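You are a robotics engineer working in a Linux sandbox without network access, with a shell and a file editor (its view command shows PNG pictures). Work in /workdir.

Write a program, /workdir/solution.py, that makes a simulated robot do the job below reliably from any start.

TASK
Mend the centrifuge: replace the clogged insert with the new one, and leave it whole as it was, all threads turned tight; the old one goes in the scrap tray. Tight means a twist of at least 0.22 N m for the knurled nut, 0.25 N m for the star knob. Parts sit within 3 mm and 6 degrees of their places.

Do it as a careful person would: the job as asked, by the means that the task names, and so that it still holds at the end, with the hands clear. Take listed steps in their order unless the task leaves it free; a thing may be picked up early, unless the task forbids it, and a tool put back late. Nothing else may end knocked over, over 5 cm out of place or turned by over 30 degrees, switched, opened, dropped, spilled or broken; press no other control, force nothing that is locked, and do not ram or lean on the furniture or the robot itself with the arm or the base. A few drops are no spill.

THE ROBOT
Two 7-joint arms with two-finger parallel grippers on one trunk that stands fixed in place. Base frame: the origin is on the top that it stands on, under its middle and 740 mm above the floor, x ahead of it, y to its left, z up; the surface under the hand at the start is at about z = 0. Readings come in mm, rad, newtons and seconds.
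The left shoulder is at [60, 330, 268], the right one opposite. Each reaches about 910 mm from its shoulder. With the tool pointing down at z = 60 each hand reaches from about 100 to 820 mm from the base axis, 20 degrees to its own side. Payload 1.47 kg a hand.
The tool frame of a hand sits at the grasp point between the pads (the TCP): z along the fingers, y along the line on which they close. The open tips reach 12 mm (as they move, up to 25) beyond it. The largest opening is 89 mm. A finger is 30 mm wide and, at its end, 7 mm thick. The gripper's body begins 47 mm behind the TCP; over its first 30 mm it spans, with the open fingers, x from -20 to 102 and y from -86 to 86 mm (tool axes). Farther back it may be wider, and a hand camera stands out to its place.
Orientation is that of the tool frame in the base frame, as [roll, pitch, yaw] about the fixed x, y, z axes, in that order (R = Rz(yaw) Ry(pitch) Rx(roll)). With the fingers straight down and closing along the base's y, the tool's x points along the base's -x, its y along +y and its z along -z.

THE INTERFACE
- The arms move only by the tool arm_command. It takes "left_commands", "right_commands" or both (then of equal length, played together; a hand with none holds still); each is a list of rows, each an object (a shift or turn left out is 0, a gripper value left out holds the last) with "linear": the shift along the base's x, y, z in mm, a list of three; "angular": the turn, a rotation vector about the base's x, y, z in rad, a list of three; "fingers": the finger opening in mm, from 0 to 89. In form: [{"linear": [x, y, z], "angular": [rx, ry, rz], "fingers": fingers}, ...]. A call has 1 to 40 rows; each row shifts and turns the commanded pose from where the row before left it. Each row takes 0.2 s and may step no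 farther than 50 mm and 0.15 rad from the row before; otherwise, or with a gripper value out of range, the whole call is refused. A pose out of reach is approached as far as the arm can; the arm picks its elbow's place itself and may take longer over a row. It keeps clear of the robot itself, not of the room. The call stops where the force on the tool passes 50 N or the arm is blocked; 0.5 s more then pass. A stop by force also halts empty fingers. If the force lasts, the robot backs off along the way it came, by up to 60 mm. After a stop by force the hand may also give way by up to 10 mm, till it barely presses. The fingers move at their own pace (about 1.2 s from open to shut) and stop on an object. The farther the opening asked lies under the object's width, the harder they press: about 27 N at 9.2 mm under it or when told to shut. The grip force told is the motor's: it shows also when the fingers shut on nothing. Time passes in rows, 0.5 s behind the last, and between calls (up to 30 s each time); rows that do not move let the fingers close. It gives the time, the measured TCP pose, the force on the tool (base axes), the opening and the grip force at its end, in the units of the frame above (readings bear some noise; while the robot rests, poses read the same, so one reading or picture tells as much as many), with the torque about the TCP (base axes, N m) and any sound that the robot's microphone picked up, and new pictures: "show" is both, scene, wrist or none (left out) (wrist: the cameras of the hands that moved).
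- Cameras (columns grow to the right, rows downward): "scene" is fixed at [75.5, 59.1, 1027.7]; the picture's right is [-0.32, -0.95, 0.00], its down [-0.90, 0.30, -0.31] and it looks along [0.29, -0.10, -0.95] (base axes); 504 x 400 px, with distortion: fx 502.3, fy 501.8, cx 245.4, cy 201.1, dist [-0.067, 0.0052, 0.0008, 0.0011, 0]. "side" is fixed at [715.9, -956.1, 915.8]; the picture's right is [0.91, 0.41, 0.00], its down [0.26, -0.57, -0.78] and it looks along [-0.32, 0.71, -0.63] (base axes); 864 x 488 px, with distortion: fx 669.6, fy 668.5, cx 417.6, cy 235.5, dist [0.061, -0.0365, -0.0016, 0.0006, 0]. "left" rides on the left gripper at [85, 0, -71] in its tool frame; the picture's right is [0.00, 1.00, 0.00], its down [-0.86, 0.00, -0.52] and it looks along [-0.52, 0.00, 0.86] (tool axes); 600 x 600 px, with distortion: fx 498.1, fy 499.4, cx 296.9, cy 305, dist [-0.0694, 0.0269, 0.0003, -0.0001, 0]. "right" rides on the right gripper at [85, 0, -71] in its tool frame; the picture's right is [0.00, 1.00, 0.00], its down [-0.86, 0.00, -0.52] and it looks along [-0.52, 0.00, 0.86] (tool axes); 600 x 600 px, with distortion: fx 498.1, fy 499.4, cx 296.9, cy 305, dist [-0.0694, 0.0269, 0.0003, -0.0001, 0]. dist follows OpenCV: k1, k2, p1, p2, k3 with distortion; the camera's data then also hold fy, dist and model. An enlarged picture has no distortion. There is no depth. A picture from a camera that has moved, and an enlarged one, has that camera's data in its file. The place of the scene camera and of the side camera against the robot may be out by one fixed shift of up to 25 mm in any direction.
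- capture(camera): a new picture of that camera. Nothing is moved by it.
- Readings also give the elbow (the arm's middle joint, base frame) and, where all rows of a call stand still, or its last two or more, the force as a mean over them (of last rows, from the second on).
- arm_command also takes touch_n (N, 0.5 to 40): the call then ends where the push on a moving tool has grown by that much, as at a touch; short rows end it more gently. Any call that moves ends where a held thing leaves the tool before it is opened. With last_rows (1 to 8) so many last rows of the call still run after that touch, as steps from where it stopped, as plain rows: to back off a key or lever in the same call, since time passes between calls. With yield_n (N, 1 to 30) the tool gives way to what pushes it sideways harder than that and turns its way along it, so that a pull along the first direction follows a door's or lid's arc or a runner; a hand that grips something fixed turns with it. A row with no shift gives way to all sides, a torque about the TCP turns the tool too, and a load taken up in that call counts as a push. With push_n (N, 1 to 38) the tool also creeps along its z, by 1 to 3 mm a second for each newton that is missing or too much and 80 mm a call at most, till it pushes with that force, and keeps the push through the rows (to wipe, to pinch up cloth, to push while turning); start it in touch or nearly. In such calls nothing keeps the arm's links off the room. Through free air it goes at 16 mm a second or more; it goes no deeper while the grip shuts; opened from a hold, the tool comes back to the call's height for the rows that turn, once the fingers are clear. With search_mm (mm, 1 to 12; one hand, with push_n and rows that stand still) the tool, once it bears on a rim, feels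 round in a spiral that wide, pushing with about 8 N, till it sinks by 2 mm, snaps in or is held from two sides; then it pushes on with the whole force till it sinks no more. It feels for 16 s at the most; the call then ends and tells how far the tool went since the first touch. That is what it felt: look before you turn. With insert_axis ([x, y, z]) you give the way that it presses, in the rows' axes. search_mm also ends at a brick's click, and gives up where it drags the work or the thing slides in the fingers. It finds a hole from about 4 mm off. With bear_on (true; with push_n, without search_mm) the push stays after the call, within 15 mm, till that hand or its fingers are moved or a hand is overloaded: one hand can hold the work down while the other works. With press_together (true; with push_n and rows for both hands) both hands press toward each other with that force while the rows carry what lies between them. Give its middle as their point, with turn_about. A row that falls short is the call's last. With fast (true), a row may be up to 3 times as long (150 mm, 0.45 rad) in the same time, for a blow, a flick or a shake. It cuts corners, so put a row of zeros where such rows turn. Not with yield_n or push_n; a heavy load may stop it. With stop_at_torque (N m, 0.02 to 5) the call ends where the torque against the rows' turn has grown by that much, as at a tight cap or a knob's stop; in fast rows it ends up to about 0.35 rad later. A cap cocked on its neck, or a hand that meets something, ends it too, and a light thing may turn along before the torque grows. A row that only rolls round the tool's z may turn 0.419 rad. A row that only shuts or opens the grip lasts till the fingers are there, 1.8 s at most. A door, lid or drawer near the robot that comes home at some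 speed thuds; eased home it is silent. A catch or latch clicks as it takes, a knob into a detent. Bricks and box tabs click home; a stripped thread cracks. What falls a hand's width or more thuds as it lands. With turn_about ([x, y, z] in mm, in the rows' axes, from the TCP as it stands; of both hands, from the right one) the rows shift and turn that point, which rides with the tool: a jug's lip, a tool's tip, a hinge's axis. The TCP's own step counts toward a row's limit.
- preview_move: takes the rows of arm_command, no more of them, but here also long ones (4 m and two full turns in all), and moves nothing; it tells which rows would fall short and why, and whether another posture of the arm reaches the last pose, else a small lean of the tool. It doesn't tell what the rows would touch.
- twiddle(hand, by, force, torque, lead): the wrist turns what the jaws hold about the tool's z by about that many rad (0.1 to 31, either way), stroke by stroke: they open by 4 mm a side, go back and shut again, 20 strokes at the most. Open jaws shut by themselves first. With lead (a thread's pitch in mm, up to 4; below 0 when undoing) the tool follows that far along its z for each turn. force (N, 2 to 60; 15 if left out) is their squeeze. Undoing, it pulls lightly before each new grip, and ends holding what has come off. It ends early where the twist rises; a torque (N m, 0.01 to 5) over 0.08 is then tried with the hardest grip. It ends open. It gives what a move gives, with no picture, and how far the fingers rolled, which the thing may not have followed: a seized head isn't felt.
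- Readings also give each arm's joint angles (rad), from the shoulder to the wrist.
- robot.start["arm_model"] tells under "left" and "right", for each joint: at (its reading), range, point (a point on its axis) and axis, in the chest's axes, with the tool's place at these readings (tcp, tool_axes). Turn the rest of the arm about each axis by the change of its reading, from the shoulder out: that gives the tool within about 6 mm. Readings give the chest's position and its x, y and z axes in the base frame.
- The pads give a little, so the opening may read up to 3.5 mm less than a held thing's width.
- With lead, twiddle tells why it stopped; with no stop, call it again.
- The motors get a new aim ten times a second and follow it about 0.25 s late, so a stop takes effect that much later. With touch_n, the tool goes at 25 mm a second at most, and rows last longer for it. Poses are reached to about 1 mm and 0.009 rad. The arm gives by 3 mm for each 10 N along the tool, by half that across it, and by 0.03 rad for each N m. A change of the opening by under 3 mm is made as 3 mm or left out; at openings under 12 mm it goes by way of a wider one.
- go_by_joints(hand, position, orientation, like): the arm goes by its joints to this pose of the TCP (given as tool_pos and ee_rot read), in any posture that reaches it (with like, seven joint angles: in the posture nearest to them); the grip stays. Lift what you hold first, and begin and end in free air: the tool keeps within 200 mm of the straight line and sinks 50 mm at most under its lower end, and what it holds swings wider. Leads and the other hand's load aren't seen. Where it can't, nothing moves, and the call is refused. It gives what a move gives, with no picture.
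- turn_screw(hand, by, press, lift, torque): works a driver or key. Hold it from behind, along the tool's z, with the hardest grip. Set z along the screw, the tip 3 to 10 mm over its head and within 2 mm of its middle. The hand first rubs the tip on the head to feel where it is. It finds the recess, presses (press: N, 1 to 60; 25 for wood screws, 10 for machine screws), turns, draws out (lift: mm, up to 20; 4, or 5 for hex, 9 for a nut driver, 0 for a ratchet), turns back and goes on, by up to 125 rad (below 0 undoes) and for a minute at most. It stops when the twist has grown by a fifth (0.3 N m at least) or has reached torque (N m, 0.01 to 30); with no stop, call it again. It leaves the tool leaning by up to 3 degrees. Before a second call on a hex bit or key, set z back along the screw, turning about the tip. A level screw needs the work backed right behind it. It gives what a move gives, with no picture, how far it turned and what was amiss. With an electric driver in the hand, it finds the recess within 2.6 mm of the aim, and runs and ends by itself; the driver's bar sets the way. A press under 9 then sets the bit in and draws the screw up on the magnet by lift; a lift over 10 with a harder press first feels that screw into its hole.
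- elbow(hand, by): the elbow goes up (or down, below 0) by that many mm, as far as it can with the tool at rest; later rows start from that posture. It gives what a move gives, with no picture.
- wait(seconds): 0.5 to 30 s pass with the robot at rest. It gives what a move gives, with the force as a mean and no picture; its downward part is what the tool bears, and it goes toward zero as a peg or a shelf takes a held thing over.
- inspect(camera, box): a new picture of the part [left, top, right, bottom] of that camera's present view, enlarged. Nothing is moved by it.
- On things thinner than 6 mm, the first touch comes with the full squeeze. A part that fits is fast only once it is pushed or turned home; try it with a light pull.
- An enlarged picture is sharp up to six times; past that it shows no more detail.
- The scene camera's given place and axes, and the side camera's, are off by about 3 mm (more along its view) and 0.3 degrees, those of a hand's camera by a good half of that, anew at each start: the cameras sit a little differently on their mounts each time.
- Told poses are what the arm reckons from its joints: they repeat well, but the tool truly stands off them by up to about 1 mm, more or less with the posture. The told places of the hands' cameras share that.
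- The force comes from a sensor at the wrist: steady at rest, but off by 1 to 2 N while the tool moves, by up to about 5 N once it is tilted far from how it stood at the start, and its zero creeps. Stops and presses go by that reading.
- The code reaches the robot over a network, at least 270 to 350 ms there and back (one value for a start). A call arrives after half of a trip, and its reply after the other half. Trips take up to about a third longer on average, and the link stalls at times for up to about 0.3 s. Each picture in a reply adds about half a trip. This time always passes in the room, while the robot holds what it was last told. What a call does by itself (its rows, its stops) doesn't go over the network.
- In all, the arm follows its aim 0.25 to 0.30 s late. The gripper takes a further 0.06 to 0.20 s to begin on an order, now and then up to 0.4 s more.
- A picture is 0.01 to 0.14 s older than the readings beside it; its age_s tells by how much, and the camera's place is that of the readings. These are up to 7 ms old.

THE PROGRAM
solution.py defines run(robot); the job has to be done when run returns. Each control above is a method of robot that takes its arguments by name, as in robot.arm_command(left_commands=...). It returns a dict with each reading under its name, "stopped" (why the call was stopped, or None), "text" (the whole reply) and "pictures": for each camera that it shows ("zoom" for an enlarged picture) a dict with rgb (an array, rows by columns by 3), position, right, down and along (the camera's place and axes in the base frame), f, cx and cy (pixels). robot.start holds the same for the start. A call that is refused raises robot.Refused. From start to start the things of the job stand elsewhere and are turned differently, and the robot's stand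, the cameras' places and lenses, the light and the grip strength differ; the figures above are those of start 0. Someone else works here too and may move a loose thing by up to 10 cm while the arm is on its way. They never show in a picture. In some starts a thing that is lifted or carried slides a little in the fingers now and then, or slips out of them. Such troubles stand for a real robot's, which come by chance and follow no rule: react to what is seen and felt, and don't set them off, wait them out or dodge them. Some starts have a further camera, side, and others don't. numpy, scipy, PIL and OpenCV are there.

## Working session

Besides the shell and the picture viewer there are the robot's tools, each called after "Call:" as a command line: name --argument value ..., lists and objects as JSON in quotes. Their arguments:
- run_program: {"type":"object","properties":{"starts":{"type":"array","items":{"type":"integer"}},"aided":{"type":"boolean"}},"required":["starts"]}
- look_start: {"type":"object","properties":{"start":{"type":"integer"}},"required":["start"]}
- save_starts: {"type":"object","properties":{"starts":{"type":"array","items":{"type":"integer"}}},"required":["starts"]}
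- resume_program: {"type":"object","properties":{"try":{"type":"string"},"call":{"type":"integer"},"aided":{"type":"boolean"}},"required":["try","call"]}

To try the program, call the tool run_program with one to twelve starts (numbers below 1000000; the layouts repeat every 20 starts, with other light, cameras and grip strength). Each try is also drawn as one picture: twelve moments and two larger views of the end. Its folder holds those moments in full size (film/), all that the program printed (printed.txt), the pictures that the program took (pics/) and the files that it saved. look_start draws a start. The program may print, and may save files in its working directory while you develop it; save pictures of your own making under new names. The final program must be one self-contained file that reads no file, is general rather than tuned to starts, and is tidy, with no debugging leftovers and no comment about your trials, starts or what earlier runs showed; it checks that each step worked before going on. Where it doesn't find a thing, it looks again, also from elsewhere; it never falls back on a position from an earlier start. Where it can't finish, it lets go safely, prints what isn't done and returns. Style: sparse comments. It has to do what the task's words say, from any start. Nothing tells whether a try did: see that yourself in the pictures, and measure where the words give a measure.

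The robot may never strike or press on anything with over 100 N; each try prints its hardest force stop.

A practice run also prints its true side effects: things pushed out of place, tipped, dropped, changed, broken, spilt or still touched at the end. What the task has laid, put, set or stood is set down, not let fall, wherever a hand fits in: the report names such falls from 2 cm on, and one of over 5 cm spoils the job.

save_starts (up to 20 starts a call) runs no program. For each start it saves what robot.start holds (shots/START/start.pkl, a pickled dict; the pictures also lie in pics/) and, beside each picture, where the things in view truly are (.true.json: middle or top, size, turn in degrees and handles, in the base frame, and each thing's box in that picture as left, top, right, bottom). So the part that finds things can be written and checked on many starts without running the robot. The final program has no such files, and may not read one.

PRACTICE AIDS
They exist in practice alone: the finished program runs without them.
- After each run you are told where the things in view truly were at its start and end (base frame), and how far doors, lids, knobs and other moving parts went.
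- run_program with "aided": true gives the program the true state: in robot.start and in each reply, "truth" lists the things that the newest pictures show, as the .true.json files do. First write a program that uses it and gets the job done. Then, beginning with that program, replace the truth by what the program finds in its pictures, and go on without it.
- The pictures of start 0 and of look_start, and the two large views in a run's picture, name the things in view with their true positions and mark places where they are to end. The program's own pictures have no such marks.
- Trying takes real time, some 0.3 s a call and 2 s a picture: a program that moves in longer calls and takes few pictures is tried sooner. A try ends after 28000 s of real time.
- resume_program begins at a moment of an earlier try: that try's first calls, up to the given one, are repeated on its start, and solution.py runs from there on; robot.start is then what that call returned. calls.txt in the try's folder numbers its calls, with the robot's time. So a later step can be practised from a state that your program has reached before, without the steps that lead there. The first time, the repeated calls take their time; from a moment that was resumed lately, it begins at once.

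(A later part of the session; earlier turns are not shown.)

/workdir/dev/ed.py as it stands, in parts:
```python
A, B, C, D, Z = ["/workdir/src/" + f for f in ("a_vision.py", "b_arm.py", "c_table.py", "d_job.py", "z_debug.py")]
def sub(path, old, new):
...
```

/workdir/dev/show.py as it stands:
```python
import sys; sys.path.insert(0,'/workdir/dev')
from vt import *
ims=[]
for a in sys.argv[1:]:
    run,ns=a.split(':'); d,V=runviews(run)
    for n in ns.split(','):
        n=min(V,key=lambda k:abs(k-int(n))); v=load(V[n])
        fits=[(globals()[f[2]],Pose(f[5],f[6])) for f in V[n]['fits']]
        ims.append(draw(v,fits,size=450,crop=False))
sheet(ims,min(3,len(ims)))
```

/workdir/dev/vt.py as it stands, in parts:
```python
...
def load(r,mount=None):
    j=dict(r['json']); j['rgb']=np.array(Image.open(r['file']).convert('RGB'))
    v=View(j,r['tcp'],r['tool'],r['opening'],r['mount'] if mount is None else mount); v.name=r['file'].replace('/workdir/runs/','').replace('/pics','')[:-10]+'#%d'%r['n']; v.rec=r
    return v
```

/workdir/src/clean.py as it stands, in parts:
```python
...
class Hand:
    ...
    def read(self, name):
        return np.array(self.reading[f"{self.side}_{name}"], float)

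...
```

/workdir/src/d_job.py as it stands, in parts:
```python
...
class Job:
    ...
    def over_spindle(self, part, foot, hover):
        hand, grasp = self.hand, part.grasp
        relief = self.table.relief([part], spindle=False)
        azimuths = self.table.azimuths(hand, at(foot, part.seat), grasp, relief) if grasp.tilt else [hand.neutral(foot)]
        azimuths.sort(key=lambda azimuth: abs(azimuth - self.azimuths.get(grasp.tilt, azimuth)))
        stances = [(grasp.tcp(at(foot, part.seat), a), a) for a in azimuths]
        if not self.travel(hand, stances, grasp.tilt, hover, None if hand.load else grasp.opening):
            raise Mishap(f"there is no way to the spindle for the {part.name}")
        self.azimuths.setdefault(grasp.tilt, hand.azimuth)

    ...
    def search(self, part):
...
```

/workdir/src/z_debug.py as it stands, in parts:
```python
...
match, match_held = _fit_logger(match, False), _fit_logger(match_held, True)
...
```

```bash
cd /workdir; for s in 0 1 2 3 4 5 6 7 8 9 10 12; do echo "== $s"; grep -E "DROP [a-z]|TELL|FAILED|^[0-9]+ #[0-9]+ ! (park|scrap|install|recover)" runs/022_start$s/log.txt | grep -v "! .*DROP" | sed -E 's/^[0-9]+ #[0-9]+ //; s/TELL +//; s/[0-9]+s //; s/est \[[^]]*\] //; s/\.0//g; s/! (park|scrap|install) //; s/(star|outer|thrust|knurled|separator|clogged) //g; s/there is //; s/the //g' | awk '{k=$1" "$2; if ($1=="found" || $1=="put") {print} else print}' | awk '!(seen[$0]++ >= 1)' | tr '\n' ';' | cut -c1-1500; echo; done
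```

```text
== 0
DROP knob 2;found knob lean 173 true ([123, -173, 11], 180);no way to knob;found knob lean 174 true ([123, -173, 11], 180);found knob lean 175 true ([123, -173, 11], 180);FAILED knob no way to knob;DROP cover 2;found cover lean 91 true ([561, -153, 48], 90);no way to cover;found cover lean 90 true ([561, -153, 48], 90);found cover lean 89 true ([561, -153, 48], 90);FAILED cover no way to cover;DROP collar 0;found collar lean 0 true ([205, -71, 6], 0);DROP nut 2;found nut lean 0 true ([493, -196, 7], 180);put nut lean 87 true ([456, -340, 18], 90);put nut lean 0 true ([404, -221, 7], 0);DROP rotor cover 2;found rotor cover lean 90 true ([773, -333, 37], 90);no way to rotor cover;found rotor cover lean 91 true ([773, -333, 37], 90);

== 1
DROP knob 0;found knob lean 0 true ([451, -122, 11], 180);DROP cover 0;found cover lean 0 true ([617, -123, 71], 0);DROP collar 1;found collar lean 88 true ([239, -275, 15], 90);put collar lean 0 true ([236, -78, 6], 0);DROP nut 2;found nut lean 0 true ([150, 205, 7], 180);no way to nut;DROP rotor cover 1;found rotor cover lean 91 true ([602, -298, 36], 90);fingers met something at rotor cover;found rotor cover lean 90 true ([602, -298, 36], 90);FAILED rotor cover fingers met something at rotor cover;DROP cone 1;found cone lean 176 true ([184, -348, 11], 180);cone is not where it was;found cone lean 179 true ([136, -10, 11], 180);found cone lean 179 true ([148, -5, 11], 180);found cone lean 178 true ([131, 42, 11], 180);

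== 2
DROP knob 0;found knob lean 175 true ([382, -223, 11], 180);knob has swung in fingers;something is under knob;FAILED knob something is under knob;DROP cover 0;found cover lean 0 true ([540, -58, 71], 0);DROP collar 2;found collar lean 0 true ([467, -112, 6], 180);found knob lean 0 true ([482, 11, 11], 0);DROP nut 1;found nut lean 13 true ([1, -126, 7], 180);no way to nut;found nut lean 10 true ([1, -126, 7], 180);found nut lean 12 true ([1, -126, 7], 180);found nut lean 18 true ([1, -126, 7], 180);! recover no view of table can be reached;FAILED nut no view of table can be reached;DROP rotor cover 2;found rotor cover lean 179 true ([555, -405, 42], 180);fingers met something at rotor cover;found rotor cover lean 180 true ([555, -405, 42], 180);found rotor cover lean 179 true ([556, -405, 42], 180);FAILED rotor cover fingers met something at rotor cover;DROP cone 2;found cone lean 179 true ([373, -53, 11], 180);cone is not where it was;found cone lean 179 true ([390, -119, 11], 180);

== 3
DROP knob 0;found knob lean 0 true ([466, -26, 11], 0);DROP cover 1;found cover lean 90 true ([411, -393, 48], 90);no way to cover;FAILED cover no way to cover;DROP collar 0;found collar lean 0 true ([354, -28, 6], 180);DROP nut 0;found nut lean 0 true ([321, -107, 7], 180);put nut lean 89 true ([364, -188, 19], 90);put nut lean 0 true ([350, -200, 7], 0);DROP rotor cover 2;found rotor cover lean 0 true ([686, 82, 42], 0);no way to rotor cover;! recover rotor cover is lost;FAILED rotor cover rotor cover is lost;DROP cone 1;found cone lean 178 true ([49, -190, 11], 180);no way to cone;found cone lean 179 true ([49, -190, 11], 180);

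== 4
DROP knob 2;found knob lean 0 true ([140, -48, 11], 0);DROP cover 1;found cover lean 179 true ([159, -79, 98], 7);no way to cover;found cover lean 178 true ([159, -79, 98], 7);found cover lean 177 true ([159, -79, 98], 7);found cover lean 176 true ([159, -79, 98], 7);FAILED cover no way to cover;DROP collar 2;found collar lean 0 true ([211, 89, 6], 0);nut slipped out of fingers;found nut lean 0 true ([370, 150, 138], 0);DROP nut 1;found nut lean 85 true ([196, -60, 7], 180);no way to nut;found nut lean 11 true ([196, -60, 7], 180);found cover lean 177 true ([133, -97, 98], 8);found nut lean 0 true ([196, -60, 7], 180);FAILED nut no way to nut;DROP rotor cover 1;found rotor cover lean 90 true ([433, 8, 37], 90);put rotor cover lean 0 true ([401, -225, 42], 0);DROP cone 2;found cone lean 178 true ([436, -127, 11], 180);cone slipped out of fingers;found cone lean 124 true ([500, 31, 18], 125);cone is not where it was;found cone lean 179 true ([352, -8, 11], 180);found cone lean 179 true ([268, 8, 11], 180);found cone lean 179 true ([277, 26, 11], 180);found cone lean 179 true ([351, -1, 11], 180);found cone lean 179 true ([454, -44, 11], 180);

== 5
DROP knob 2;found knob lean 90 true ([658, -41, 21], 90);something is under knob;put knob lean 0 true ([465, -145, 11], 0);right arm did not arrive;! recover no view of table can be reached;FAILED cover no view of table can be reached;

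== 6
DROP knob 2;found knob lean 178 true ([407, 38, 11], 180);no way to knob;found knob lean 179 true ([407, 38, 11], 180);found knob lean 173 true ([407, 38, 11], 180);found knob lean 0 true ([407, 38, 11], 180);FAILED knob no way to knob;DROP cover 2;found cover lean 90 true ([346, -70, 48], 90);cover is not where it was;found cover lean 0 true ([501, -211, 71], 0);DROP collar 1;found collar lean 0 true ([366, -149, 6], 0);DROP nut 2;found nut lean 11 true ([161, 240, 7], 180);no way to nut;found nut lean 14 true ([161, 240, 7], 180);found nut lean 13 true ([161, 240, 7], 180);found nut lean 9 true ([161, 240, 7], 180);found nut lean 0 true ([161, 240, 7], 180);found nut lean 16 true ([161, 240, 7], 180);found nut lean 15 true ([161, 240, 7], 180);found nut lean 10 true ([161, 240, 7], 180);DROP rotor cover 2;found rotor cover lean 126 true ([426, -125, 41], 126);fingers met something at rotor cover;found rotor cover lean 126 true ([411, -147, 41], 126);no way to rotor cover;found rotor cover lean 125 true ([411, -147, 41], 126);

== 7
DROP knob 2;found knob lean 174 true ([399, -82, 14], 171);knob is not where it was;found knob lean 178 true ([343, -253, 11], 180);put knob lean 91 true ([343, -224, 21], 90);put knob lean 0 true ([326, -221, 11], 0);DROP cover 2;! recover cover is lost;FAILED cover cover is lost;DROP collar 1;found collar lean 0 true ([143, -596, 6], 180);no way to collar;found collar lean 16 true ([143, -596, 6], 180);found collar lean 15 true ([143, -596, 6], 180);found collar lean 14 true ([143, -596, 6], 180);FAILED collar no way to collar;DROP nut 2;found nut lean 0 true ([361, -246, 7], 180);put nut lean 0 true None;put nut lean 90 true ([462, -213, 18], 90);put nut lean 0 true ([460, -223, 7], 0);DROP rotor cover 1;! recover rotor cover is lost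;FAILED rotor cover rotor cover is lost;no way to spindle for cone;! recover no way to spindle for cone;FAILED cone no way to spindle for cone;

== 8
DROP knob 0;found knob lean 0 true ([376, -266, 11], 0);DROP cover 1;found cover lean 90 true ([263, -260, 48], 90);cover has swung in fingers;cover is not where it was;found cover lean 0 true ([552, -295, 71], 0);DROP collar 1;found collar lean 0 true ([272, -541, 6], 180);DROP nut 0;found nut lean 0 true ([218, 10, 7], 0);put nut lean 90 true ([485, -440, 19], 90);put nut lean 0 true None;rotor cover slipped out of fingers;found rotor cover lean 91 true None;found knob lean 0 true None;no way to rotor cover;found rotor cover lean 92 true None;found rotor cover lean 90 true None;FAILED rotor cover no way to rotor cover;DROP cone 1;found cone lean 177 true None;cone is not where it was;found cone lean 177 true ([204, -131, 11], 180);cone slipped out of fingers;found cone lean 179 true ([230, -93, 11], 180);found cone lean 179 true ([191, -67, 11], 180);found cone lean 179 true ([188, -58, 11], 180);

== 9
knob slipped out of fingers;found knob lean 0 true ([419, -198, 11], 0);cover slipped out of fingers;found cover lean 0 true ([370, 0, 99], 0);DROP cover 1;! recover cover is lost;FAILED cover cover is lost;DROP collar 2;found collar lean 0 true ([227, 65, 6], 180);DROP nut 2;found nut lean 0 true ([238, 64, 15], 30);no way to nut;FAILED nut no way to nut;DROP rotor cover 2;found rotor cover lean 90 true ([486, 65, 36], 90);no way to rotor cover;found rotor cover lean 91 true ([486, 65, 36], 90);FAILED rotor cover no way to rotor cover;cone slipped out of fingers;found cone lean 167 true ([241, 29, 15], 163);cone is not where it was;found cone lean 178 true ([193, -91, 11], 180);found cone lean 178 true ([222, -92, 11], 180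);found cone lean 178 true ([170, -126, 11], 180);found cone lean 179 true ([264, -23, 11], 180);

== 10
DROP knob 2;found knob lean 177 true ([333, -103, 11], 180);put knob lean 90 true ([376, -41, 22], 90);put knob lean 0 true ([376, -25, 11], 0);DROP cover 2;found cover lean 0 true ([571, -77, 71], 0);DROP collar 2;found collar lean 0 true ([211, -3, 6], 0);DROP nut 1;found nut lean 0 true ([243, -86, 7], 180);put nut lean 89 true ([485, -215, 18], 90);nut slipped out of fingers;found nut lean 0 true ([490, -204, 7], 180);rotor cover slipped out of fingers;found rotor cover lean 0 true ([370, 150, 80], 0);DROP rotor cover 1;found rotor cover lean 24 true ([146, -253, 71], 11);no way to rotor cover;found rotor cover lean 20 true ([146, -254, 71], 11);found rotor cover lean 22 true ([147, -254, 71], 13);! recover rotor cover is lost;FAILED rotor cover rotor cover is lost;DROP cone 1;found cone lean 179 true ([547, -238, 11], 180);cone is not where it was;found cone lean 179 true ([210, 185, 11], 180);found cone lean 179 true ([190, 39, 11], 180);found cone lean 178 true ([170, 178, 11], 180);found cone lean 179 true ([160, 145, 11], 180);found cone lean 179 true ([215, 163, 11], 180);found cone lean 179 true ([134, 137, 11], 180);found cone lean 125 true ([126, 86, 18], 125);

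== 12
DROP knob 2;found knob lean 176 true ([344, -486, 11], 180);put knob lean 89 true ([341, -323, 22], 90);put knob lean 0 true ([306, -345, 11], 0);cover slipped out of fingers;found cover lean 179 true ([739, -348, 72], 174);no way to cover;found cover lean 175 true ([739, -348, 72], 174);found cover lean 177 true ([739, -348, 72], 174);FAILED cover no way to cover;DROP collar 0;found collar lean 0 true ([245, 69, 6], 0);DROP nut 2;found nut lean 0 true ([488, -457, 7], 180);put nut lean 90 true ([442, -395, 19], 90);put nut lean 0 true ([398, -426, 7], 0);DROP rotor cover 1;! recover rotor cover is lost;FAILED rotor cover rotor cover is lost;cone slipped out of fingers;found cone lean 0 true ([471, -383, 11], 0);DROP insert 0;found insert lean 0 true ([346, -583, 27], 0);FAILED insert rotor cover is lost;DROP new insert 1;found new insert lean 141 true ([159, -261, 30], 141);no way to new insert;
```

```bash
cd /workdir; cat > dev/t20.py <<'E'
import pickle,glob,numpy as np,re,os
for f in sorted(glob.glob('/workdir/runs/*/dump.pkl')):
    run=f.split('/')[-2]
    if run[:3] in('020',): continue
    try: d=pickle.load(open(f,'rb'))
    except Exception as e: continue
    log=open(f.replace('dump.pkl','log.txt')).read().split('\n')
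    last={}
    for v in d['views']:
        for n,t in v.get('truth',{}).items():
            c=np.array(t['centre'])
            if n in last:
                c0,n0=last[n]
                if np.linalg.norm(c-c0)>15 and abs(c[2]-c0[2])<1.5 and c[2]<75 and np.linalg.norm(c-c0)<115:
                    steps=[' '.join(l.split()[3:6]) for l in log if re.match(r'\d+ #(\d+) > (park|install|scrap|recover|shift|pick_up|put_on|set_down)',l) and n0<=int(l.split()[1][1:])<=v['n']]
                    if not any('recover' in s or 'shift' in s for s in steps):
                        print(run,n,c0[:2],'->',c[:2],'views',n0,v['n'],steps[-4:],len(steps))
            last[n]=(c,v['n'])
E
python3 dev/t20.py | cut -c1-230; grep -H -B14 "! sight\|! pick_up.*not where\|! take_up.*not where" runs/019_*/log.txt runs/021_*/log.txt | grep "not where" | cut -c1-120
```

```text
016_start31 rotor cover [427.  76.] -> [413. 149.] views 195 214 ['set_down right', 'install new insert', 'pick_up right new'] 3
runs/019_start42/log.txt:885 #383 ! pick_up the thrust collar is not where it was
runs/019_start44/log.txt:612 #281 ! pick_up the separator cone is not where it was
runs/019_start46/log.txt:844 #374 ! pick_up the outer cover is not where it was
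runs/019_start57/log.txt:676 #282 ! pick_up the rotor cover is not where it was
runs/021_start41/log.txt:856 #374 ! pick_up the outer cover is not where it was
```

```bash
cd /workdir; grep -n "" runs/022_start5/log.txt | sed -n '118,185p' | cut -c1-330 | grep -v "truth"
```

```text
118:240 #101   r send<follow<attempt 12 [395.6, -257.4, 419.4] q7 -140 q [86, -34, -37, 109, 140] F [-0.8, 0.1, 0.4] Tz 0.0 w 88.7 0.1  
119:242 #102   elbow [21.1, -382.2, 559.1] [395.5, -257.3, 419.5]
120:242 #102 < travel right -31.0 = True
121:243 #103   r send<rest<overlook 3 [395.3, -257.4, 419.6] q7 -167 F [-0.6, -0.3, 0.5] Tz 0.04 w 88.7 0.1  
124:254 #106   r send<follow<attempt 11 [572.9, -39.3, 241.1] q7 -142 q [171, -41, -112, 84, 123] F [-0.9, -0.2, 0.6] Tz -0.01 w 88.7 0.0  
125:255 #107   elbow [263.0, -306.0, 484.9] [573.5, -39.5, 241.7]
126:255 #107 < travel right -31.0 = True
127:257 #108   r send<rest<overlook 3 [573.5, -39.4, 241.4] q7 -145 F [-1.0, 0.0, 0.4] Tz -0.01 w 88.7 0.1  
128:259 #111   r send<follow<attempt 4 [605.5, -105.8, 242.6] q7 -142 q [164, -41, -112, 84, 123] F [-0.8, 0.0, 0.4] Tz 0.0 w 88.7 0.1  
129:260 #112   elbow [253.0, -318.0, 494.9] [605.6, -105.8, 242.4]
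130:260 #112 < travel right -31.0 = True
131:262 #113   r send<rest<overlook 3 [605.5, -105.7, 242.5] q7 -151 F [-0.6, 0.0, 0.5] Tz 0.01 w 88.7 0.1  
133:262 #114 < examine star knob [660.4, -38.0, 21.6] = P([653.59, -29.73, 22.61] y-144 l90 s0.72)
134:262 #114 TELL   found 262s star knob est [660.0, -39.0, 23.0] lean 90 true ([658.0, -41.0, 21.0], 90)
135:262 #115   preview right hand would fall short: row 2, 3 (row 2: joint 1 at its end (1 is at the shoulder); short by 56.0 mm and 0.017 rad; another posture of the arm reaches the last pose)
136:267 #117   r send<follow<attempt 7 [510.3, -102.1, 420.6] q7 -154 q [158, -27, -98, 72, 139] F [-0.4, 0.1, 0.7] Tz 0.0 w 88.7 0.0  
137:269 #118   elbow [198.0, -325.0, 532.1] [511.0, -102.1, 420.1]
138:269 #118 < travel right -31.0 = True
139:270 #119   r send<rest<overlook 3 [510.8, -102.1, 420.0] q7 -159 F [-0.9, 0.3, 0.8] Tz -0.03 w 88.7 0.1  
140:270 #120 < find_tray = P([276.39, -174.95, 0.0] y27 l0 s0.80)
141:270 #120 > park star knob
142:270 #120 > set_free star knob G(42 3.4 t0)
143:270 #120 > shift star knob G(42 3.4 t0)
144:270 #120 > pick_up right star knob G(42 1.0 t0) 4
145:270 #121   preview right hand would fall short: row 5, 6, 7, 8, 9, 10, 11, 12, 13, 14, 15, 16, 17 (row 5: joint 1, 6 at its end (1 is at the shoulder); short by 23.0 mm and 0.105 rad; another posture of the arm reaches the last pose)
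146:270 #122   preview right hand would fall short: row 6, 7, 8, 9, 10, 11, 12, 13, 14, 15, 16, 17, 18, 19 (row 6: joint 6, 7 at its end (1 is at the shoulder); short by 19.0 mm and 0.105 rad; another posture of the arm reaches the last pose)
147:274 #123   r send<feel<unwind 2 [510.9, -101.8, 449.6] q7 -159 F [-0.7, -0.2, 0.2] Tz 0.02 w 88.7 0.0  
148:280 #124   JOINTS None [ 28. -10.  -1.  91.   0.  99.   0.]
149:285 #126   r send<follow<attempt 19 [665.1, -46.5, 283.9] q7 78 q [26, 56, -5, 24, 4] F [0.2, 0.0, -0.1] Tz 0.01 w 70.9 0.0  
150:285 #126 < travel right 0 72.4 70.4 = True
151:294 #127   r send<feel<pick_up 10 [665.3, -46.6, 99.7] q7 77 F [0.0, -0.4, -0.1] Tz 0.01 w 70.9 0.1  
152:294 #128    sight KNOB P([651.49, -30.73, 19.67] y-142 l89 s0.69) d [-2.1, -1.01, -2.95]
154:295 #129   r send<settle<pick_up 2 [662.9, -46.6, 100.0] q7 77 F [0.1, -0.3, 0.0] Tz 0.01 w 70.9 0.0  
155:299 #130   r send<feel<pick_up 4 [663.3, -46.7, 26.2] q7 77 F [0.0, 0.1, -0.1] Tz 0.01 w 70.9 0.2  
156:301 #131   r send<fingers<close_on 1 [663.1, -46.6, 26.3] q7 77 F [-0.1, 0.0, 0.2] Tz 0.01 w 48.8 27.1  
157:304 #132   r send<follow<go 6 [663.1, -46.7, 68.0] q7 77 F [-0.3, 0.2, -0.8] Tz 0.02 w 48.8 27.4  
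158:304 #133    sight_load KNOB P([651.34, -29.96, 61.93] y-142 l89 s0.83) d [-0.15, 0.88, 0.57]
160:304 #133 < pick_up = True
161:304 #133 > stand right G(42 3.4 t0)
162:304 #133 > set_down right
163:310 #135   r send<follow<attempt 20 [443.0, -125.4, 83.4] q7 177 q [36, 2, -8, 145, -176] F [-0.7, 0.5, 0.4] Tz -0.04 w 48.8 27.2  
164:310 #135 < travel right -45.0 45 = True
165:310 #136    sight_load KNOB P([435.75, -129.65, 65.59] y-11 l44 s0.82) d [1.98, 0.06, 0.94]
167:312 #137   r send<feel<set_down 13 [443.8, -125.4, 73.9] q7 176 F [-0.9, 0.3, 0.4] Tz -0.04 w 48.8 27.3  
168:312 #138    sight_load KNOB P([436.21, -129.66, 56.31] y-12 l44 s0.83) d [-0.34, -0.02, 0.22]
170:312 #138 ! set_down something is under the star knob
171:312 #138 ! stand something is under the star knob
172:312 #138 ! shift something is under the star knob
173:312 #138 ! set_free something is under the star knob
174:312 #138 ! park something is under the star knob
175:312 #138 > recover star knob
176:315 #139   r send<feel<back_off 2 [443.7, -125.3, 98.8] q7 176 F [-1.1, 0.4, 0.0] Tz -0.07 w 48.8 27.0  
177:318 #141   r send<follow<attempt 10 [411.6, -142.9, 420.0] q7 152 q [-51, -24, 52, 98, -148] F [-0.8, 0.1, -0.2] Tz 0.0 w 48.8 27.5  
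178:320 #142   elbow [48.0, -299.1, 563.8] [412.4, -142.1, 420.4]
179:320 #142 < travel right -31.0 = True
180:322 #143   r send<rest<overlook 3 [412.3, -142.3, 420.3] q7 171 F [-0.9, -0.2, 0.0] Tz 0.0 w 48.8 27.4  
181:322 #144 < find_tray = None
182:322 #144 > park star knob
183:322 #144 > stand right G(42 3.4 t0)
184:322 #144 > set_down right
185:327 #146   r send<follow<attempt 17 [453.6, -130.2, 81.8] q7 42 q [2, 56, 8, 76, -150] F [0.1, 0.3, -0.5] Tz 0.03 w 48.8 26.9  
```

```bash
cd /workdir; grep -n "" runs/022_start5/log.txt | sed -n '186,222p' | cut -c1-330 | grep -v "truth"; grep -h "#137 " runs/022_start5/log.txt | cut -c1-300; grep -n "arm_command" runs/022_start5/calls.txt | sed -n '60,62p' | cut -c1-300
```

```text
186:327 #146 < travel right -45.0 45 = True
187:327 #147    sight_load KNOB P([461.03, -137.1, 63.75] y94 l44 s0.83) d [1.29, -0.65, -0.48]
189:332 #148   r send<feel<set_down 13 [453.3, -129.2, 27.1] q7 39 F [0.1, 0.4, 0.6] Tz 0.04 w 48.8 27.4 stopped in row 12 (right hand): the force on the tool changed by as much as was asked; the 
190:334 #149   r send<fingers<release 1 [453.3, -129.2, 27.0] q7 39 F [0.1, 0.2, 0.2] Tz 0.03 w 69.9 0.1  
191:334 #150    sight KNOB P([466.09, -144.23, 0.0] y97 l0 s0.91) d [5.37, -8.12, 0.0]
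193:336 #151   r send<follow<go 3 [453.7, -129.7, 62.6] q7 39 F [0.4, 0.2, -0.3] Tz 0.04 w 69.9 0.0  
194:336 #151 TELL   put 336s star knob est [466.0, -144.0, 11.0] lean 0 true ([465.0, -145.0, 11.0], 0)
195:336 #151 > set_free star knob G(42 3.4 t0)
196:336 #151 > park outer cover
197:336 #151 > take_off outer cover
198:342 #153   r send<follow<attempt 21 [370.4, 51.3, 222.3] q7 165 q [71, 40, -37, 68, -158] F [-0.3, -0.3, -0.4] Tz 0.01 w 66.9 0.1  
199:342 #153 < travel right 0.0 39.0 68 = True
200:343 #154   r send<settle<take_off 2 [371.4, 50.7, 222.2] q7 165 F [-0.1, -0.5, -0.5] Tz 0.0 w 66.9 0.2  
201:346 #155   r send<feel<take_off 3 [371.0, 50.3, 181.4] q7 159 F [-0.1, -0.1, -0.3] Tz 0.01 w 66.9 0.1  
202:346 #156    sight COVER P([370.83, 50.09, 28.55] y-30 l0 s0.84) d [0.05, -0.65, 0.55]
204:348 #157   r send<settle<take_off 2 [370.8, 50.4, 180.3] q7 159 F [0.1, -0.1, -0.2] Tz 0.01 w 66.9 0.1  
205:350 #158   r send<fingers<close_on 1 [370.4, 50.9, 180.5] q7 159 F [0.3, 0.1, -0.1] Tz -0.02 w 41.6 28.0  
206:352 #159   r send<feel<lift_off 1 [370.6, 50.6, 189.8] q7 159 F [-0.7, -0.1, -3.6] Tz 0.0 w 41.6 27.4  
207:354 #160   r send<follow<go 10 [371.0, 49.8, 315.9] q7 175 F [-0.6, -0.4, -3.7] Tz 0.01 w 41.6 27.8  
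208:354 #160 ! take_off the right arm did not arrive
209:354 #160 ! park the right arm did not arrive
210:354 #160 > recover outer cover
211:355 #161   r send<feel<back_off 2 [370.5, 49.0, 318.4] q7 175 F [0.0, -0.2, -3.5] Tz 0.02 w 41.6 27.5  
212:355 #162   preview right hand would fall short: row 1, 6 (row 1: joint 6, 7 at its end (1 is at the shoulder); short by 36.0 mm and 0.017 rad; another posture of the arm reaches the last pose)
213:355 #163   preview right hand would fall short: row 1, 6 (row 1: joint 6, 7 at its end (1 is at the shoulder); short by 36.0 mm and 0.017 rad; another posture of the arm reaches the last pose)
214:355 #164   preview right hand would fall short: row 1, 6 (row 1: joint 6, 7 at its end (1 is at the shoulder); short by 36.0 mm and 0.017 rad; another posture of the arm reaches the last pose)
215:355 #165   preview right hand would fall short: row 1 (row 1: joint 6, 7 at its end (1 is at the shoulder); short by 37.0 mm and 0.017 rad; another posture of the arm reaches the last pose)
216:355 #166   preview right hand would fall short: row 1 (row 1: joint 6, 7 at its end (1 is at the shoulder); short by 36.0 mm and 0.017 rad; another posture of the arm reaches the last pose)
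217:355 #167   preview right hand would fall short: row 1 (row 1: joint 6, 7 at its end (1 is at the shoulder); short by 35.0 mm and 0.017 rad; another posture of the arm reaches the last pose)
218:355 #168   preview right hand would fall short: row 1 (row 1: joint 6, 7 at its end (1 is at the shoulder); short by 35.0 mm and 0.017 rad; another posture of the arm reaches the last pose)
219:355 #169   preview right hand would fall short: row 1 (row 1: joint 6, 7 at its end (1 is at the shoulder); short by 35.0 mm and 0.017 rad; another posture of the arm reaches the last pose)
220:355 #170   preview right hand would fall short: row 1 (row 1: joint 6, 7 at its end (1 is at the shoulder); short by 35.0 mm and 0.017 rad; another posture of the arm reaches the last pose)
221:355 #170 < travel right -31.0 = False
222:355 #170 ! recover no view of the table can be reached
312 #137   r send<feel<set_down 13 [443.8, -125.4, 73.9] q7 176 F [-0.9, 0.3, 0.4] Tz -0.04 w 48.8 27.3  
79:79 189.7 s arm_command
80:80 191.2 s arm_command
81:81 192.6 s arm_command
```

```bash
cd /workdir; python3 - <<'E'
import glob,re,numpy as np
for pat in ('runs/021_*','runs/019_*','runs/022_*'):
    rows=[]
    for f in glob.glob(pat+'/log.txt'):
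        q=None
        for l in open(f):
            m=re.search(r' r send<follow<\w+ .* q \[(.*?)\]',l)
            if m: q=[int(x) for x in m.group(1).split(',')]
            m=re.search(r'< travel right (\S+) .*= True',l)
            if m and q: rows.append([float(m.group(1))]+q); q=None
    a=np.array(rows)
    if not len(a): continue
    for t in np.unique(a[:,0].round()):
        b=a[a[:,0].round()==t]
        if len(b)>3: print(pat,t,len(b),'|q3|',np.percentile(abs(b[:,3]),[50,90,99,100]).round(),'|q5|',np.percentile(abs(b[:,5]),[50,90,97,100]).round())
E
grep -c JOINTS runs/02[12]*/log.txt | tr '\n' ' '; python3 - <<'E'
import pickle,glob
f=glob.glob('/workdir/shots/*/start.pkl')[0]
s=pickle.load(open(f,'rb'))
for j in s['arm_model']['right']['joints'] if 'joints' in s['arm_model']['right'] else s['arm_model']['right'].items(): print(j)
E
```

```text
runs/021_* -31.0 49 |q3| [10. 18. 33. 39.] |q5| [ 8. 20. 23. 36.]
runs/021_* 0.0 78 |q3| [22. 41. 77. 87.] |q5| [ 4. 14. 20. 44.]
runs/021_* 45.0 25 |q3| [21. 74. 91. 91.] |q5| [50. 59. 67. 74.]
runs/022_* -55.0 14 |q3| [30. 79. 90. 90.] |q5| [ 68. 172. 175. 175.]
runs/022_* -45.0 56 |q3| [ 34. 105. 159. 161.] |q5| [ 29.  99. 145. 176.]
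runs/022_* -44.0 5 |q3| [37. 60. 65. 66.] |q5| [ 53. 124. 154. 167.]
runs/022_* -35.0 8 |q3| [ 30. 126. 147. 149.] |q5| [36. 76. 79. 80.]
runs/022_* -31.0 1334 |q3| [  8.  32. 161. 175.] |q5| [  6.  25. 141. 173.]
runs/022_* 0.0 109 |q3| [ 22.  48. 128. 157.] |q5| [  5.  23.  46. 158.]
runs/022_* 25.0 6 |q3| [ 16.  98. 114. 116.] |q5| [20. 29. 29. 29.]
runs/022_* 45.0 62 |q3| [ 15. 138. 150. 151.] |q5| [ 46.  79.  91. 107.]
runs/022_* 55.0 12 |q3| [18. 35. 36. 36.] |q5| [12. 40. 42. 43.]
runs/021_start41/log.txt:0 runs/021_start43/log.txt:0 runs/021_start56/log.txt:0 runs/022_start0/log.txt:0 runs/022_start1/log.txt:0 runs/022_start10/log.txt:0 runs/022_start12/log.txt:1 runs/022_start2/log.txt:0 runs/022_start3/log.txt:0 runs/022_start4/log.txt:0 runs/022_start5/log.txt:1 runs/022_start6/log.txt:1 runs/022_start7/log.txt:0 runs/022_start8/log.txt:0 runs/022_start9/log.txt:0 ('at', [0.74072, -0.29025, 0.07941, 1.87256, 0.02356, 1.55806, -2.32408])
('range', [[-3.05433, 3.05433], [-2.02458, 2.05949], [-3.05433, 3.05433], [-0.05236, 3.15905], [-3.05433, 3.05433], [-1.65806, 3.10669], [-3.05433, 3.05433]])
('point', [[60.0, -330.0, 0.0], [60.0, -330.0, 0.0], [-1.9, -386.6, 280.8], [32.3, -349.7, 295.8], [266.2, -98.2, 369.0], [266.2, -98.2, 369.0], [318.2, -42.7, 272.0]])
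('axis', [[0.0, 0.0, 1.0], [-0.6748, 0.738, 0.0], [-0.2112, -0.1931, 0.9582], [-0.7287, 0.6844, -0.0227], [0.6847, 0.7287, -0.0124], [-0.7287, 0.6848, 0.0008], [-0.0003, 0.0008, -1.0]])
('slides', [False, False, False, False, False, False, False])
('tcp', [318.2, -42.6, 122.2])
('tool_axes', [[-1.0, 0.001, 0.0003], [0.001, 1.0, 0.0008], [-0.0003, 0.0008, -1.0]])
```

```bash
cd /workdir; cat > dev/seg.sh <<'E'
#!/bin/sh
# seg.sh run pattern nth lines
f=/workdir/runs/$1/log.txt
n=$(grep -n -E "$2" $f | sed -n "${3:-1}p" | cut -d: -f1)
tail -n +$n $f | grep -v -E "truth .* err|send<rest|elbow \[|travel right -31.0 = True|^[0-9]+ #[0-9]+ ! (fetch|set_free|shift|stand|park) " | head -${4:-25} | sed -E 's/ F \[.*\] Tz \S+//; s/stopped in row ([0-9]+) \(\w+ hand\): /STOP\1 /; s/right hand would fall short: //; s/\(1 is at the shoulder\)//' | cut -c1-${5:-170}
E
chmod +x dev/seg.sh; dev/seg.sh 022_start8 "TELL.*found.*rotor" 2 22; echo; dev/seg.sh 022_start9 "TELL.*found.*rotor" 1 14; echo; dev/seg.sh 022_start1 "TELL.*found.*rotor" 1 22; echo;  dev/seg.sh 022_start3 "TELL.*found.*outer" 1 14
```

```text
808 #399 TELL   found 808s rotor cover est [446.0, -286.0, 36.0] lean 92 true None
813 #401   r send<follow<attempt 5 [377.0, -313.9, 419.9] q7 6 q [12, -55, -4, 139, -7] w 88.4 0.0  
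815 #403 < find_tray = P([214.43, -441.74, 0.0] y17 l0 s0.98)
815 #403 > park rotor cover
815 #403 > set_free rotor cover G(36 78.8 t0)
815 #403 > shift rotor cover G(36 78.8 t0)
815 #403 > recover rotor cover
819 #404   r send<fingers<back_off 1 [377.2, -313.8, 419.7] q7 6 w 59.6 0.1  
819 #404 > search rotor cover
821 #406   r send<follow<attempt 2 [377.2, -313.8, 419.7] q7 6 q [12, -55, -4, 139, -7] w 88.4 0.0  
831 #410   r send<follow<attempt 24 [314.2, 197.4, 419.8] q7 -1 q [42, -2, 22, 99, 1] w 88.4 0.0  
838 #414   r send<follow<attempt 10 [354.9, -25.8, 419.9] q7 -5 q [36, -33, 7, 128, 6] w 88.4 0.1  
839 #416    fallen 1 [353.0, -289.0, 0.0] P([287.93, -294.14, 35.0] y-16 l89 s0.15) truth []
847 #418   r send<follow<attempt 12 [395.1, -258.1, 419.6] q7 3 q [17, -49, -3, 136, -3] w 88.4 0.1  
848 #420    fallen 1 [450.0, -289.0, 0.0] P([414.15, -311.78, 36.49] y53 l90 s0.72) truth []
848 #420    fallen 1 [286.0, -393.0, 0.0] P([238.72, -356.12, 36.52] y-66 l86 s0.42) truth []
855 #422   r send<follow<attempt 4 [405.7, -245.3, 304.0] q7 4 q [18, -49, -3, 156, -5] w 88.4 0.0  
860 #426   r send<follow<attempt 6 [416.9, -333.4, 303.9] q7 7 q [7, -49, -6, 155, -9] w 88.4 0.1  
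862 #428    fallen 2 [447.0, -285.0, 0.0] P([413.59, -311.56, 37.32] y-145 l91 s0.77) truth []
862 #428 < examine rotor cover [446.8, -285.3, 36.8] = P([413.59, -311.56, 37.32] y-145 l91 s0.77)
862 #428 TELL   found 862s rotor cover est [446.0, -285.0, 36.0] lean 91 true None
866 #430   r send<follow<attempt 5 [377.4, -313.9, 420.2] q7 5 q [10, -54, -3, 138, -6] w 88.4 0.0  

833 #470 TELL   found 833s rotor cover est [486.0, 67.0, 36.0] lean 90 true ([486.0, 65.0, 36.0], 90)
838 #472   r send<follow<attempt 5 [455.2, 82.9, 420.6] q7 -0 q [43, -5, 3, 103, 0] w 88.9 0.0  
840 #474 < find_tray = None
840 #474 > park rotor cover
840 #474 > set_free rotor cover G(36 78.8 t0)
840 #474 > shift rotor cover G(36 78.8 t0)
840 #474 > recover rotor cover
843 #475   r send<fingers<back_off 1 [455.6, 82.7, 420.3] q7 -0 w 60.0 0.0  
843 #475 > search rotor cover
846 #477   r send<follow<attempt 2 [455.6, 82.7, 420.3] q7 -0 q [43, -5, 3, 103, 0] w 88.9 0.1  
852 #481   r send<follow<attempt 8 [314.5, 197.6, 419.5] q7 -1 q [51, -2, 13, 100, 0] w 88.9 0.1  
854 #483    fallen 1 [501.0, 89.0, 0.0] P([479.99, 108.35, 36.5] y-76 l90 s0.75) truth [([486.0, 65.0, 36.0], 90)]
854 #483    fallen 1 [437.0, 73.0, 0.0] P([508.91, 79.87, 42.1] y1 l96 s0.48) truth []
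861 #485   r send<follow<attempt 8 [428.3, 75.2, 303.4] q7 -1 q [42, -7, 5, 124, 1] w 88.9 0.1  

617 #308 TELL   found 617s rotor cover est [603.0, -299.0, 36.0] lean 91 true ([602.0, -298.0, 36.0], 90)
622 #310   r send<follow<attempt 7 [604.7, -282.9, 419.8] q7 4 q [30, -10, -22, 108, -6] w 88.9 0.0  
624 #312 < find_tray = P([393.06, -260.18, 0.0] y0 l0 s0.90)
624 #312 > park rotor cover
624 #312 > set_free rotor cover G(36 78.8 t0)
624 #312 > shift rotor cover G(36 78.8 t0)
624 #312 > pick_up right rotor cover G(73 26.0 t-45) 8
628 #314   r send<follow<attempt 6 [599.4, -301.8, 307.3] q7 -46 q [51, -17, -49, 134, 22] w 88.9 0.0  
628 #314 < travel right -45 78.1 89 = True
636 #315   r send<feel<pick_up 10 [598.6, -302.2, 118.9] q7 -74 w 88.9 0.1  
636 #316    sight BOWL P([640.21, -280.0, 37.43] y26 l91 s0.86) d [-0.39, 0.16, 0.37]
639 #317   r send<settle<pick_up 2 [598.6, -300.9, 118.9] q7 -74 w 88.9 0.0  
641 #318   r send<feel<pick_up 4 [598.8, -300.4, 89.2] q7 -76 w 88.9 0.0 STOP2 the force on the tool changed by as much as was asked; the  
641 #318 ! pick_up the fingers met something at the rotor cover
641 #318 > recover rotor cover
642 #319   r send<fingers<back_off 1 [598.8, -300.5, 89.3] q7 -76 w 88.9 0.1  
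644 #320   r send<feel<back_off 2 [598.4, -300.5, 113.9] q7 -73 w 88.9 0.1  
644 #320 > search rotor cover
648 #322   r send<follow<attempt 11 [604.7, -282.8, 420.5] q7 4 q [29, -10, -22, 107, -6] w 88.9 0.0  
657 #326   r send<follow<attempt 24 [314.1, 197.1, 420.7] q7 -0 q [54, -2, 10, 99, 1] w 88.9 0.1  
664 #330   r send<follow<attempt 10 [354.2, -25.8, 418.7] q7 1 q [48, -33, -2, 128, -2] w 88.9 0.0  
666 #332    fallen 1 [432.0, -166.0, 0.0] P([469.8, -142.63, 36.88] y179 l89 s0.34) truth []

302 #147 TELL   found 302s outer cover est [412.0, -393.0, 49.0] lean 90 true ([411.0, -393.0, 48.0], 90)
307 #149   r send<follow<attempt 7 [395.4, -325.3, 420.1] q7 3 q [4, -51, -2, 137, -3] w 88.7 0.0  
309 #151 < find_tray = None
309 #151 > park outer cover
309 #151 > set_free outer cover G(42 129.4 t0)
309 #151 > shift outer cover G(42 129.4 t0)
309 #151 > recover outer cover
312 #152   r send<fingers<back_off 1 [395.2, -325.6, 419.9] q7 3 w 68.0 0.0  
312 #152 > search outer cover
314 #154   r send<follow<attempt 2 [396.0, -325.7, 419.9] q7 2 q [4, -51, -2, 137, -3] w 88.7 0.0  
324 #158   r send<follow<attempt 24 [314.0, 197.9, 419.8] q7 -1 q [35, -2, 29, 100, 1] w 88.7 0.0  
330 #162   r send<follow<attempt 10 [354.6, -26.1, 419.4] q7 -9 q [29, -34, 12, 128, 11] w 88.7 0.1  
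332 #164    fallen 1 [185.0, -220.0, 0.0] P([143.23, -232.02, 47.95] y-14 l88 s0.31) truth []
332 #164    fallen 1 [315.0, -351.0, 0.0] P([308.34, -288.46, 18.22] y-105 l22 s0.08) truth []
```

```bash
cd /workdir; grep -h -E "#31[78] " runs/022_start1/log.txt | cut -c1-400;  grep -h -B3 "! pick_up the fingers met" runs/022_start2/log.txt runs/022_start6/log.txt | cut -c1-250 | sed -n '1,4p;46,52p'; python3 dev/show.py 022_start1:316,310 022_start3:146,151 022_start8:428 022_start9:469
```

```text
639 #317   r send<settle<pick_up 2 [598.6, -300.9, 118.9] q7 -74 F [-0.5, -0.1, -0.7] Tz -0.01 w 88.9 0.0  
641 #318   r send<feel<pick_up 4 [598.8, -300.4, 89.2] q7 -76 F [-0.4, -0.3, -0.3] Tz 0.0 w 88.9 0.0 stopped in row 2 (right hand): the force on the tool changed by as much as was asked; the  
641 #318 ! pick_up the fingers met something at the rotor cover
641 #318 ! shift the fingers met something at the rotor cover
641 #318 ! set_free the fingers met something at the rotor cover
641 #318 ! park the fingers met something at the rotor cover
641 #318 > recover rotor cover
1026 #542       truth rotor cover err [2.9, 0.7, 1.4]
1028 #543   r send<settle<pick_up 2 [556.3, -404.1, 130.1] q7 -13 F [-1.1, -0.6, 1.3] Tz 0.08 w 88.8 0.2  
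1031 #544   r send<feel<pick_up 5 [557.4, -404.5, 77.2] q7 -18 F [-1.4, -1.3, 3.1] Tz 0.11 w 88.8 0.6 stopped in row 4 (right hand): the force on the tool changed by as much as was asked; the  
1031 #544 ! pick_up the fingers met something at the rotor cover
1180 #728       truth rotor cover err [0.3, -0.1, 0.5]
1182 #729   r send<settle<pick_up 2 [428.3, -127.1, 151.9] q7 -102 F [-0.1, -0.2, 0.0] Tz 0.0 w 88.7 0.1  
1188 #730   r send<feel<pick_up 6 [427.8, -127.5, 48.9] q7 -109 F [0.3, 0.0, 1.2] Tz 0.0 w 88.7 0.0 stopped in row 6 (right hand): the force on the tool changed by as much as was asked; the  
1188 #730 ! pick_up the fingers met something at the rotor cover
```

View /workdir/pics/a.png

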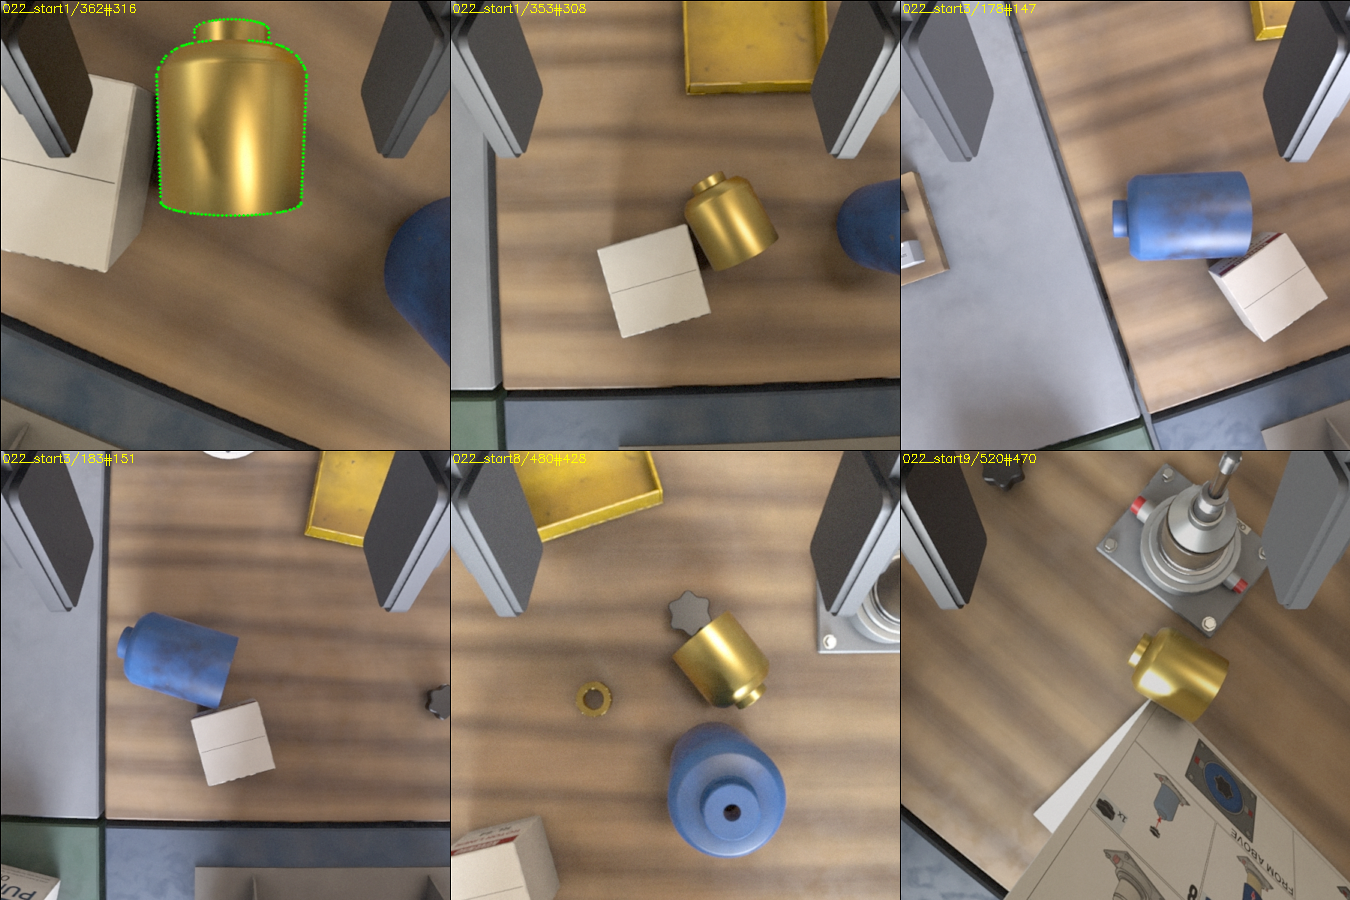

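```bash
cd /workdir; cat > dev/t21.py <<'E'
import pickle,glob,numpy as np,cv2,sys
sys.path.insert(0,'/workdir/src')
ims=[]
for s in (0,1,2,3,4,5,6,7,8,9,10,12):
    d=pickle.load(open(f'/workdir/runs/022_start{s}/dump.pkl','rb'))
    h=d['fixed']; im=np.zeros(h.shape+(3,),np.uint8)+255
    im[h>0]=(160,160,255); im[h==60]=(190,190,190); im[h==290]=(255,90,90)
    im=cv2.resize(im,None,fx=1.4,fy=1.4,interpolation=cv2.INTER_NEAREST)
    things={}
    for v in d['views']:
        for n,t in v['truth'].items(): things.setdefault(n,t)
    for n,t in things.items():
        if any(k in n for k in('box','leaflet')) :
            c=np.array(t['centre'][:2]); a=np.radians(t['yaw']); R=np.array([[np.cos(a),-np.sin(a)],[np.sin(a),np.cos(a)]])
            P=c+np.array([(1,1),(1,-1),(-1,-1),(-1,1)])*np.array(t['size'][:2])/2@R.T
            cv2.polylines(im,[np.int32(((P-[-250,-950])/5*1.4)[:,::-1])],True,(0,0,0),1)
    im=np.ascontiguousarray(im[50:330,40:480][::-1,::-1]); cv2.putText(im,str(s),(4,14),0,.5,(0,0,0)); ims.append(im)
cv2.imwrite('/workdir/pics/a.png',np.vstack([np.hstack(ims[i:i+3]) for i in range(0,12,3)])[...,::-1])
E
python3 dev/t21.py
```

```text
(no output)
```

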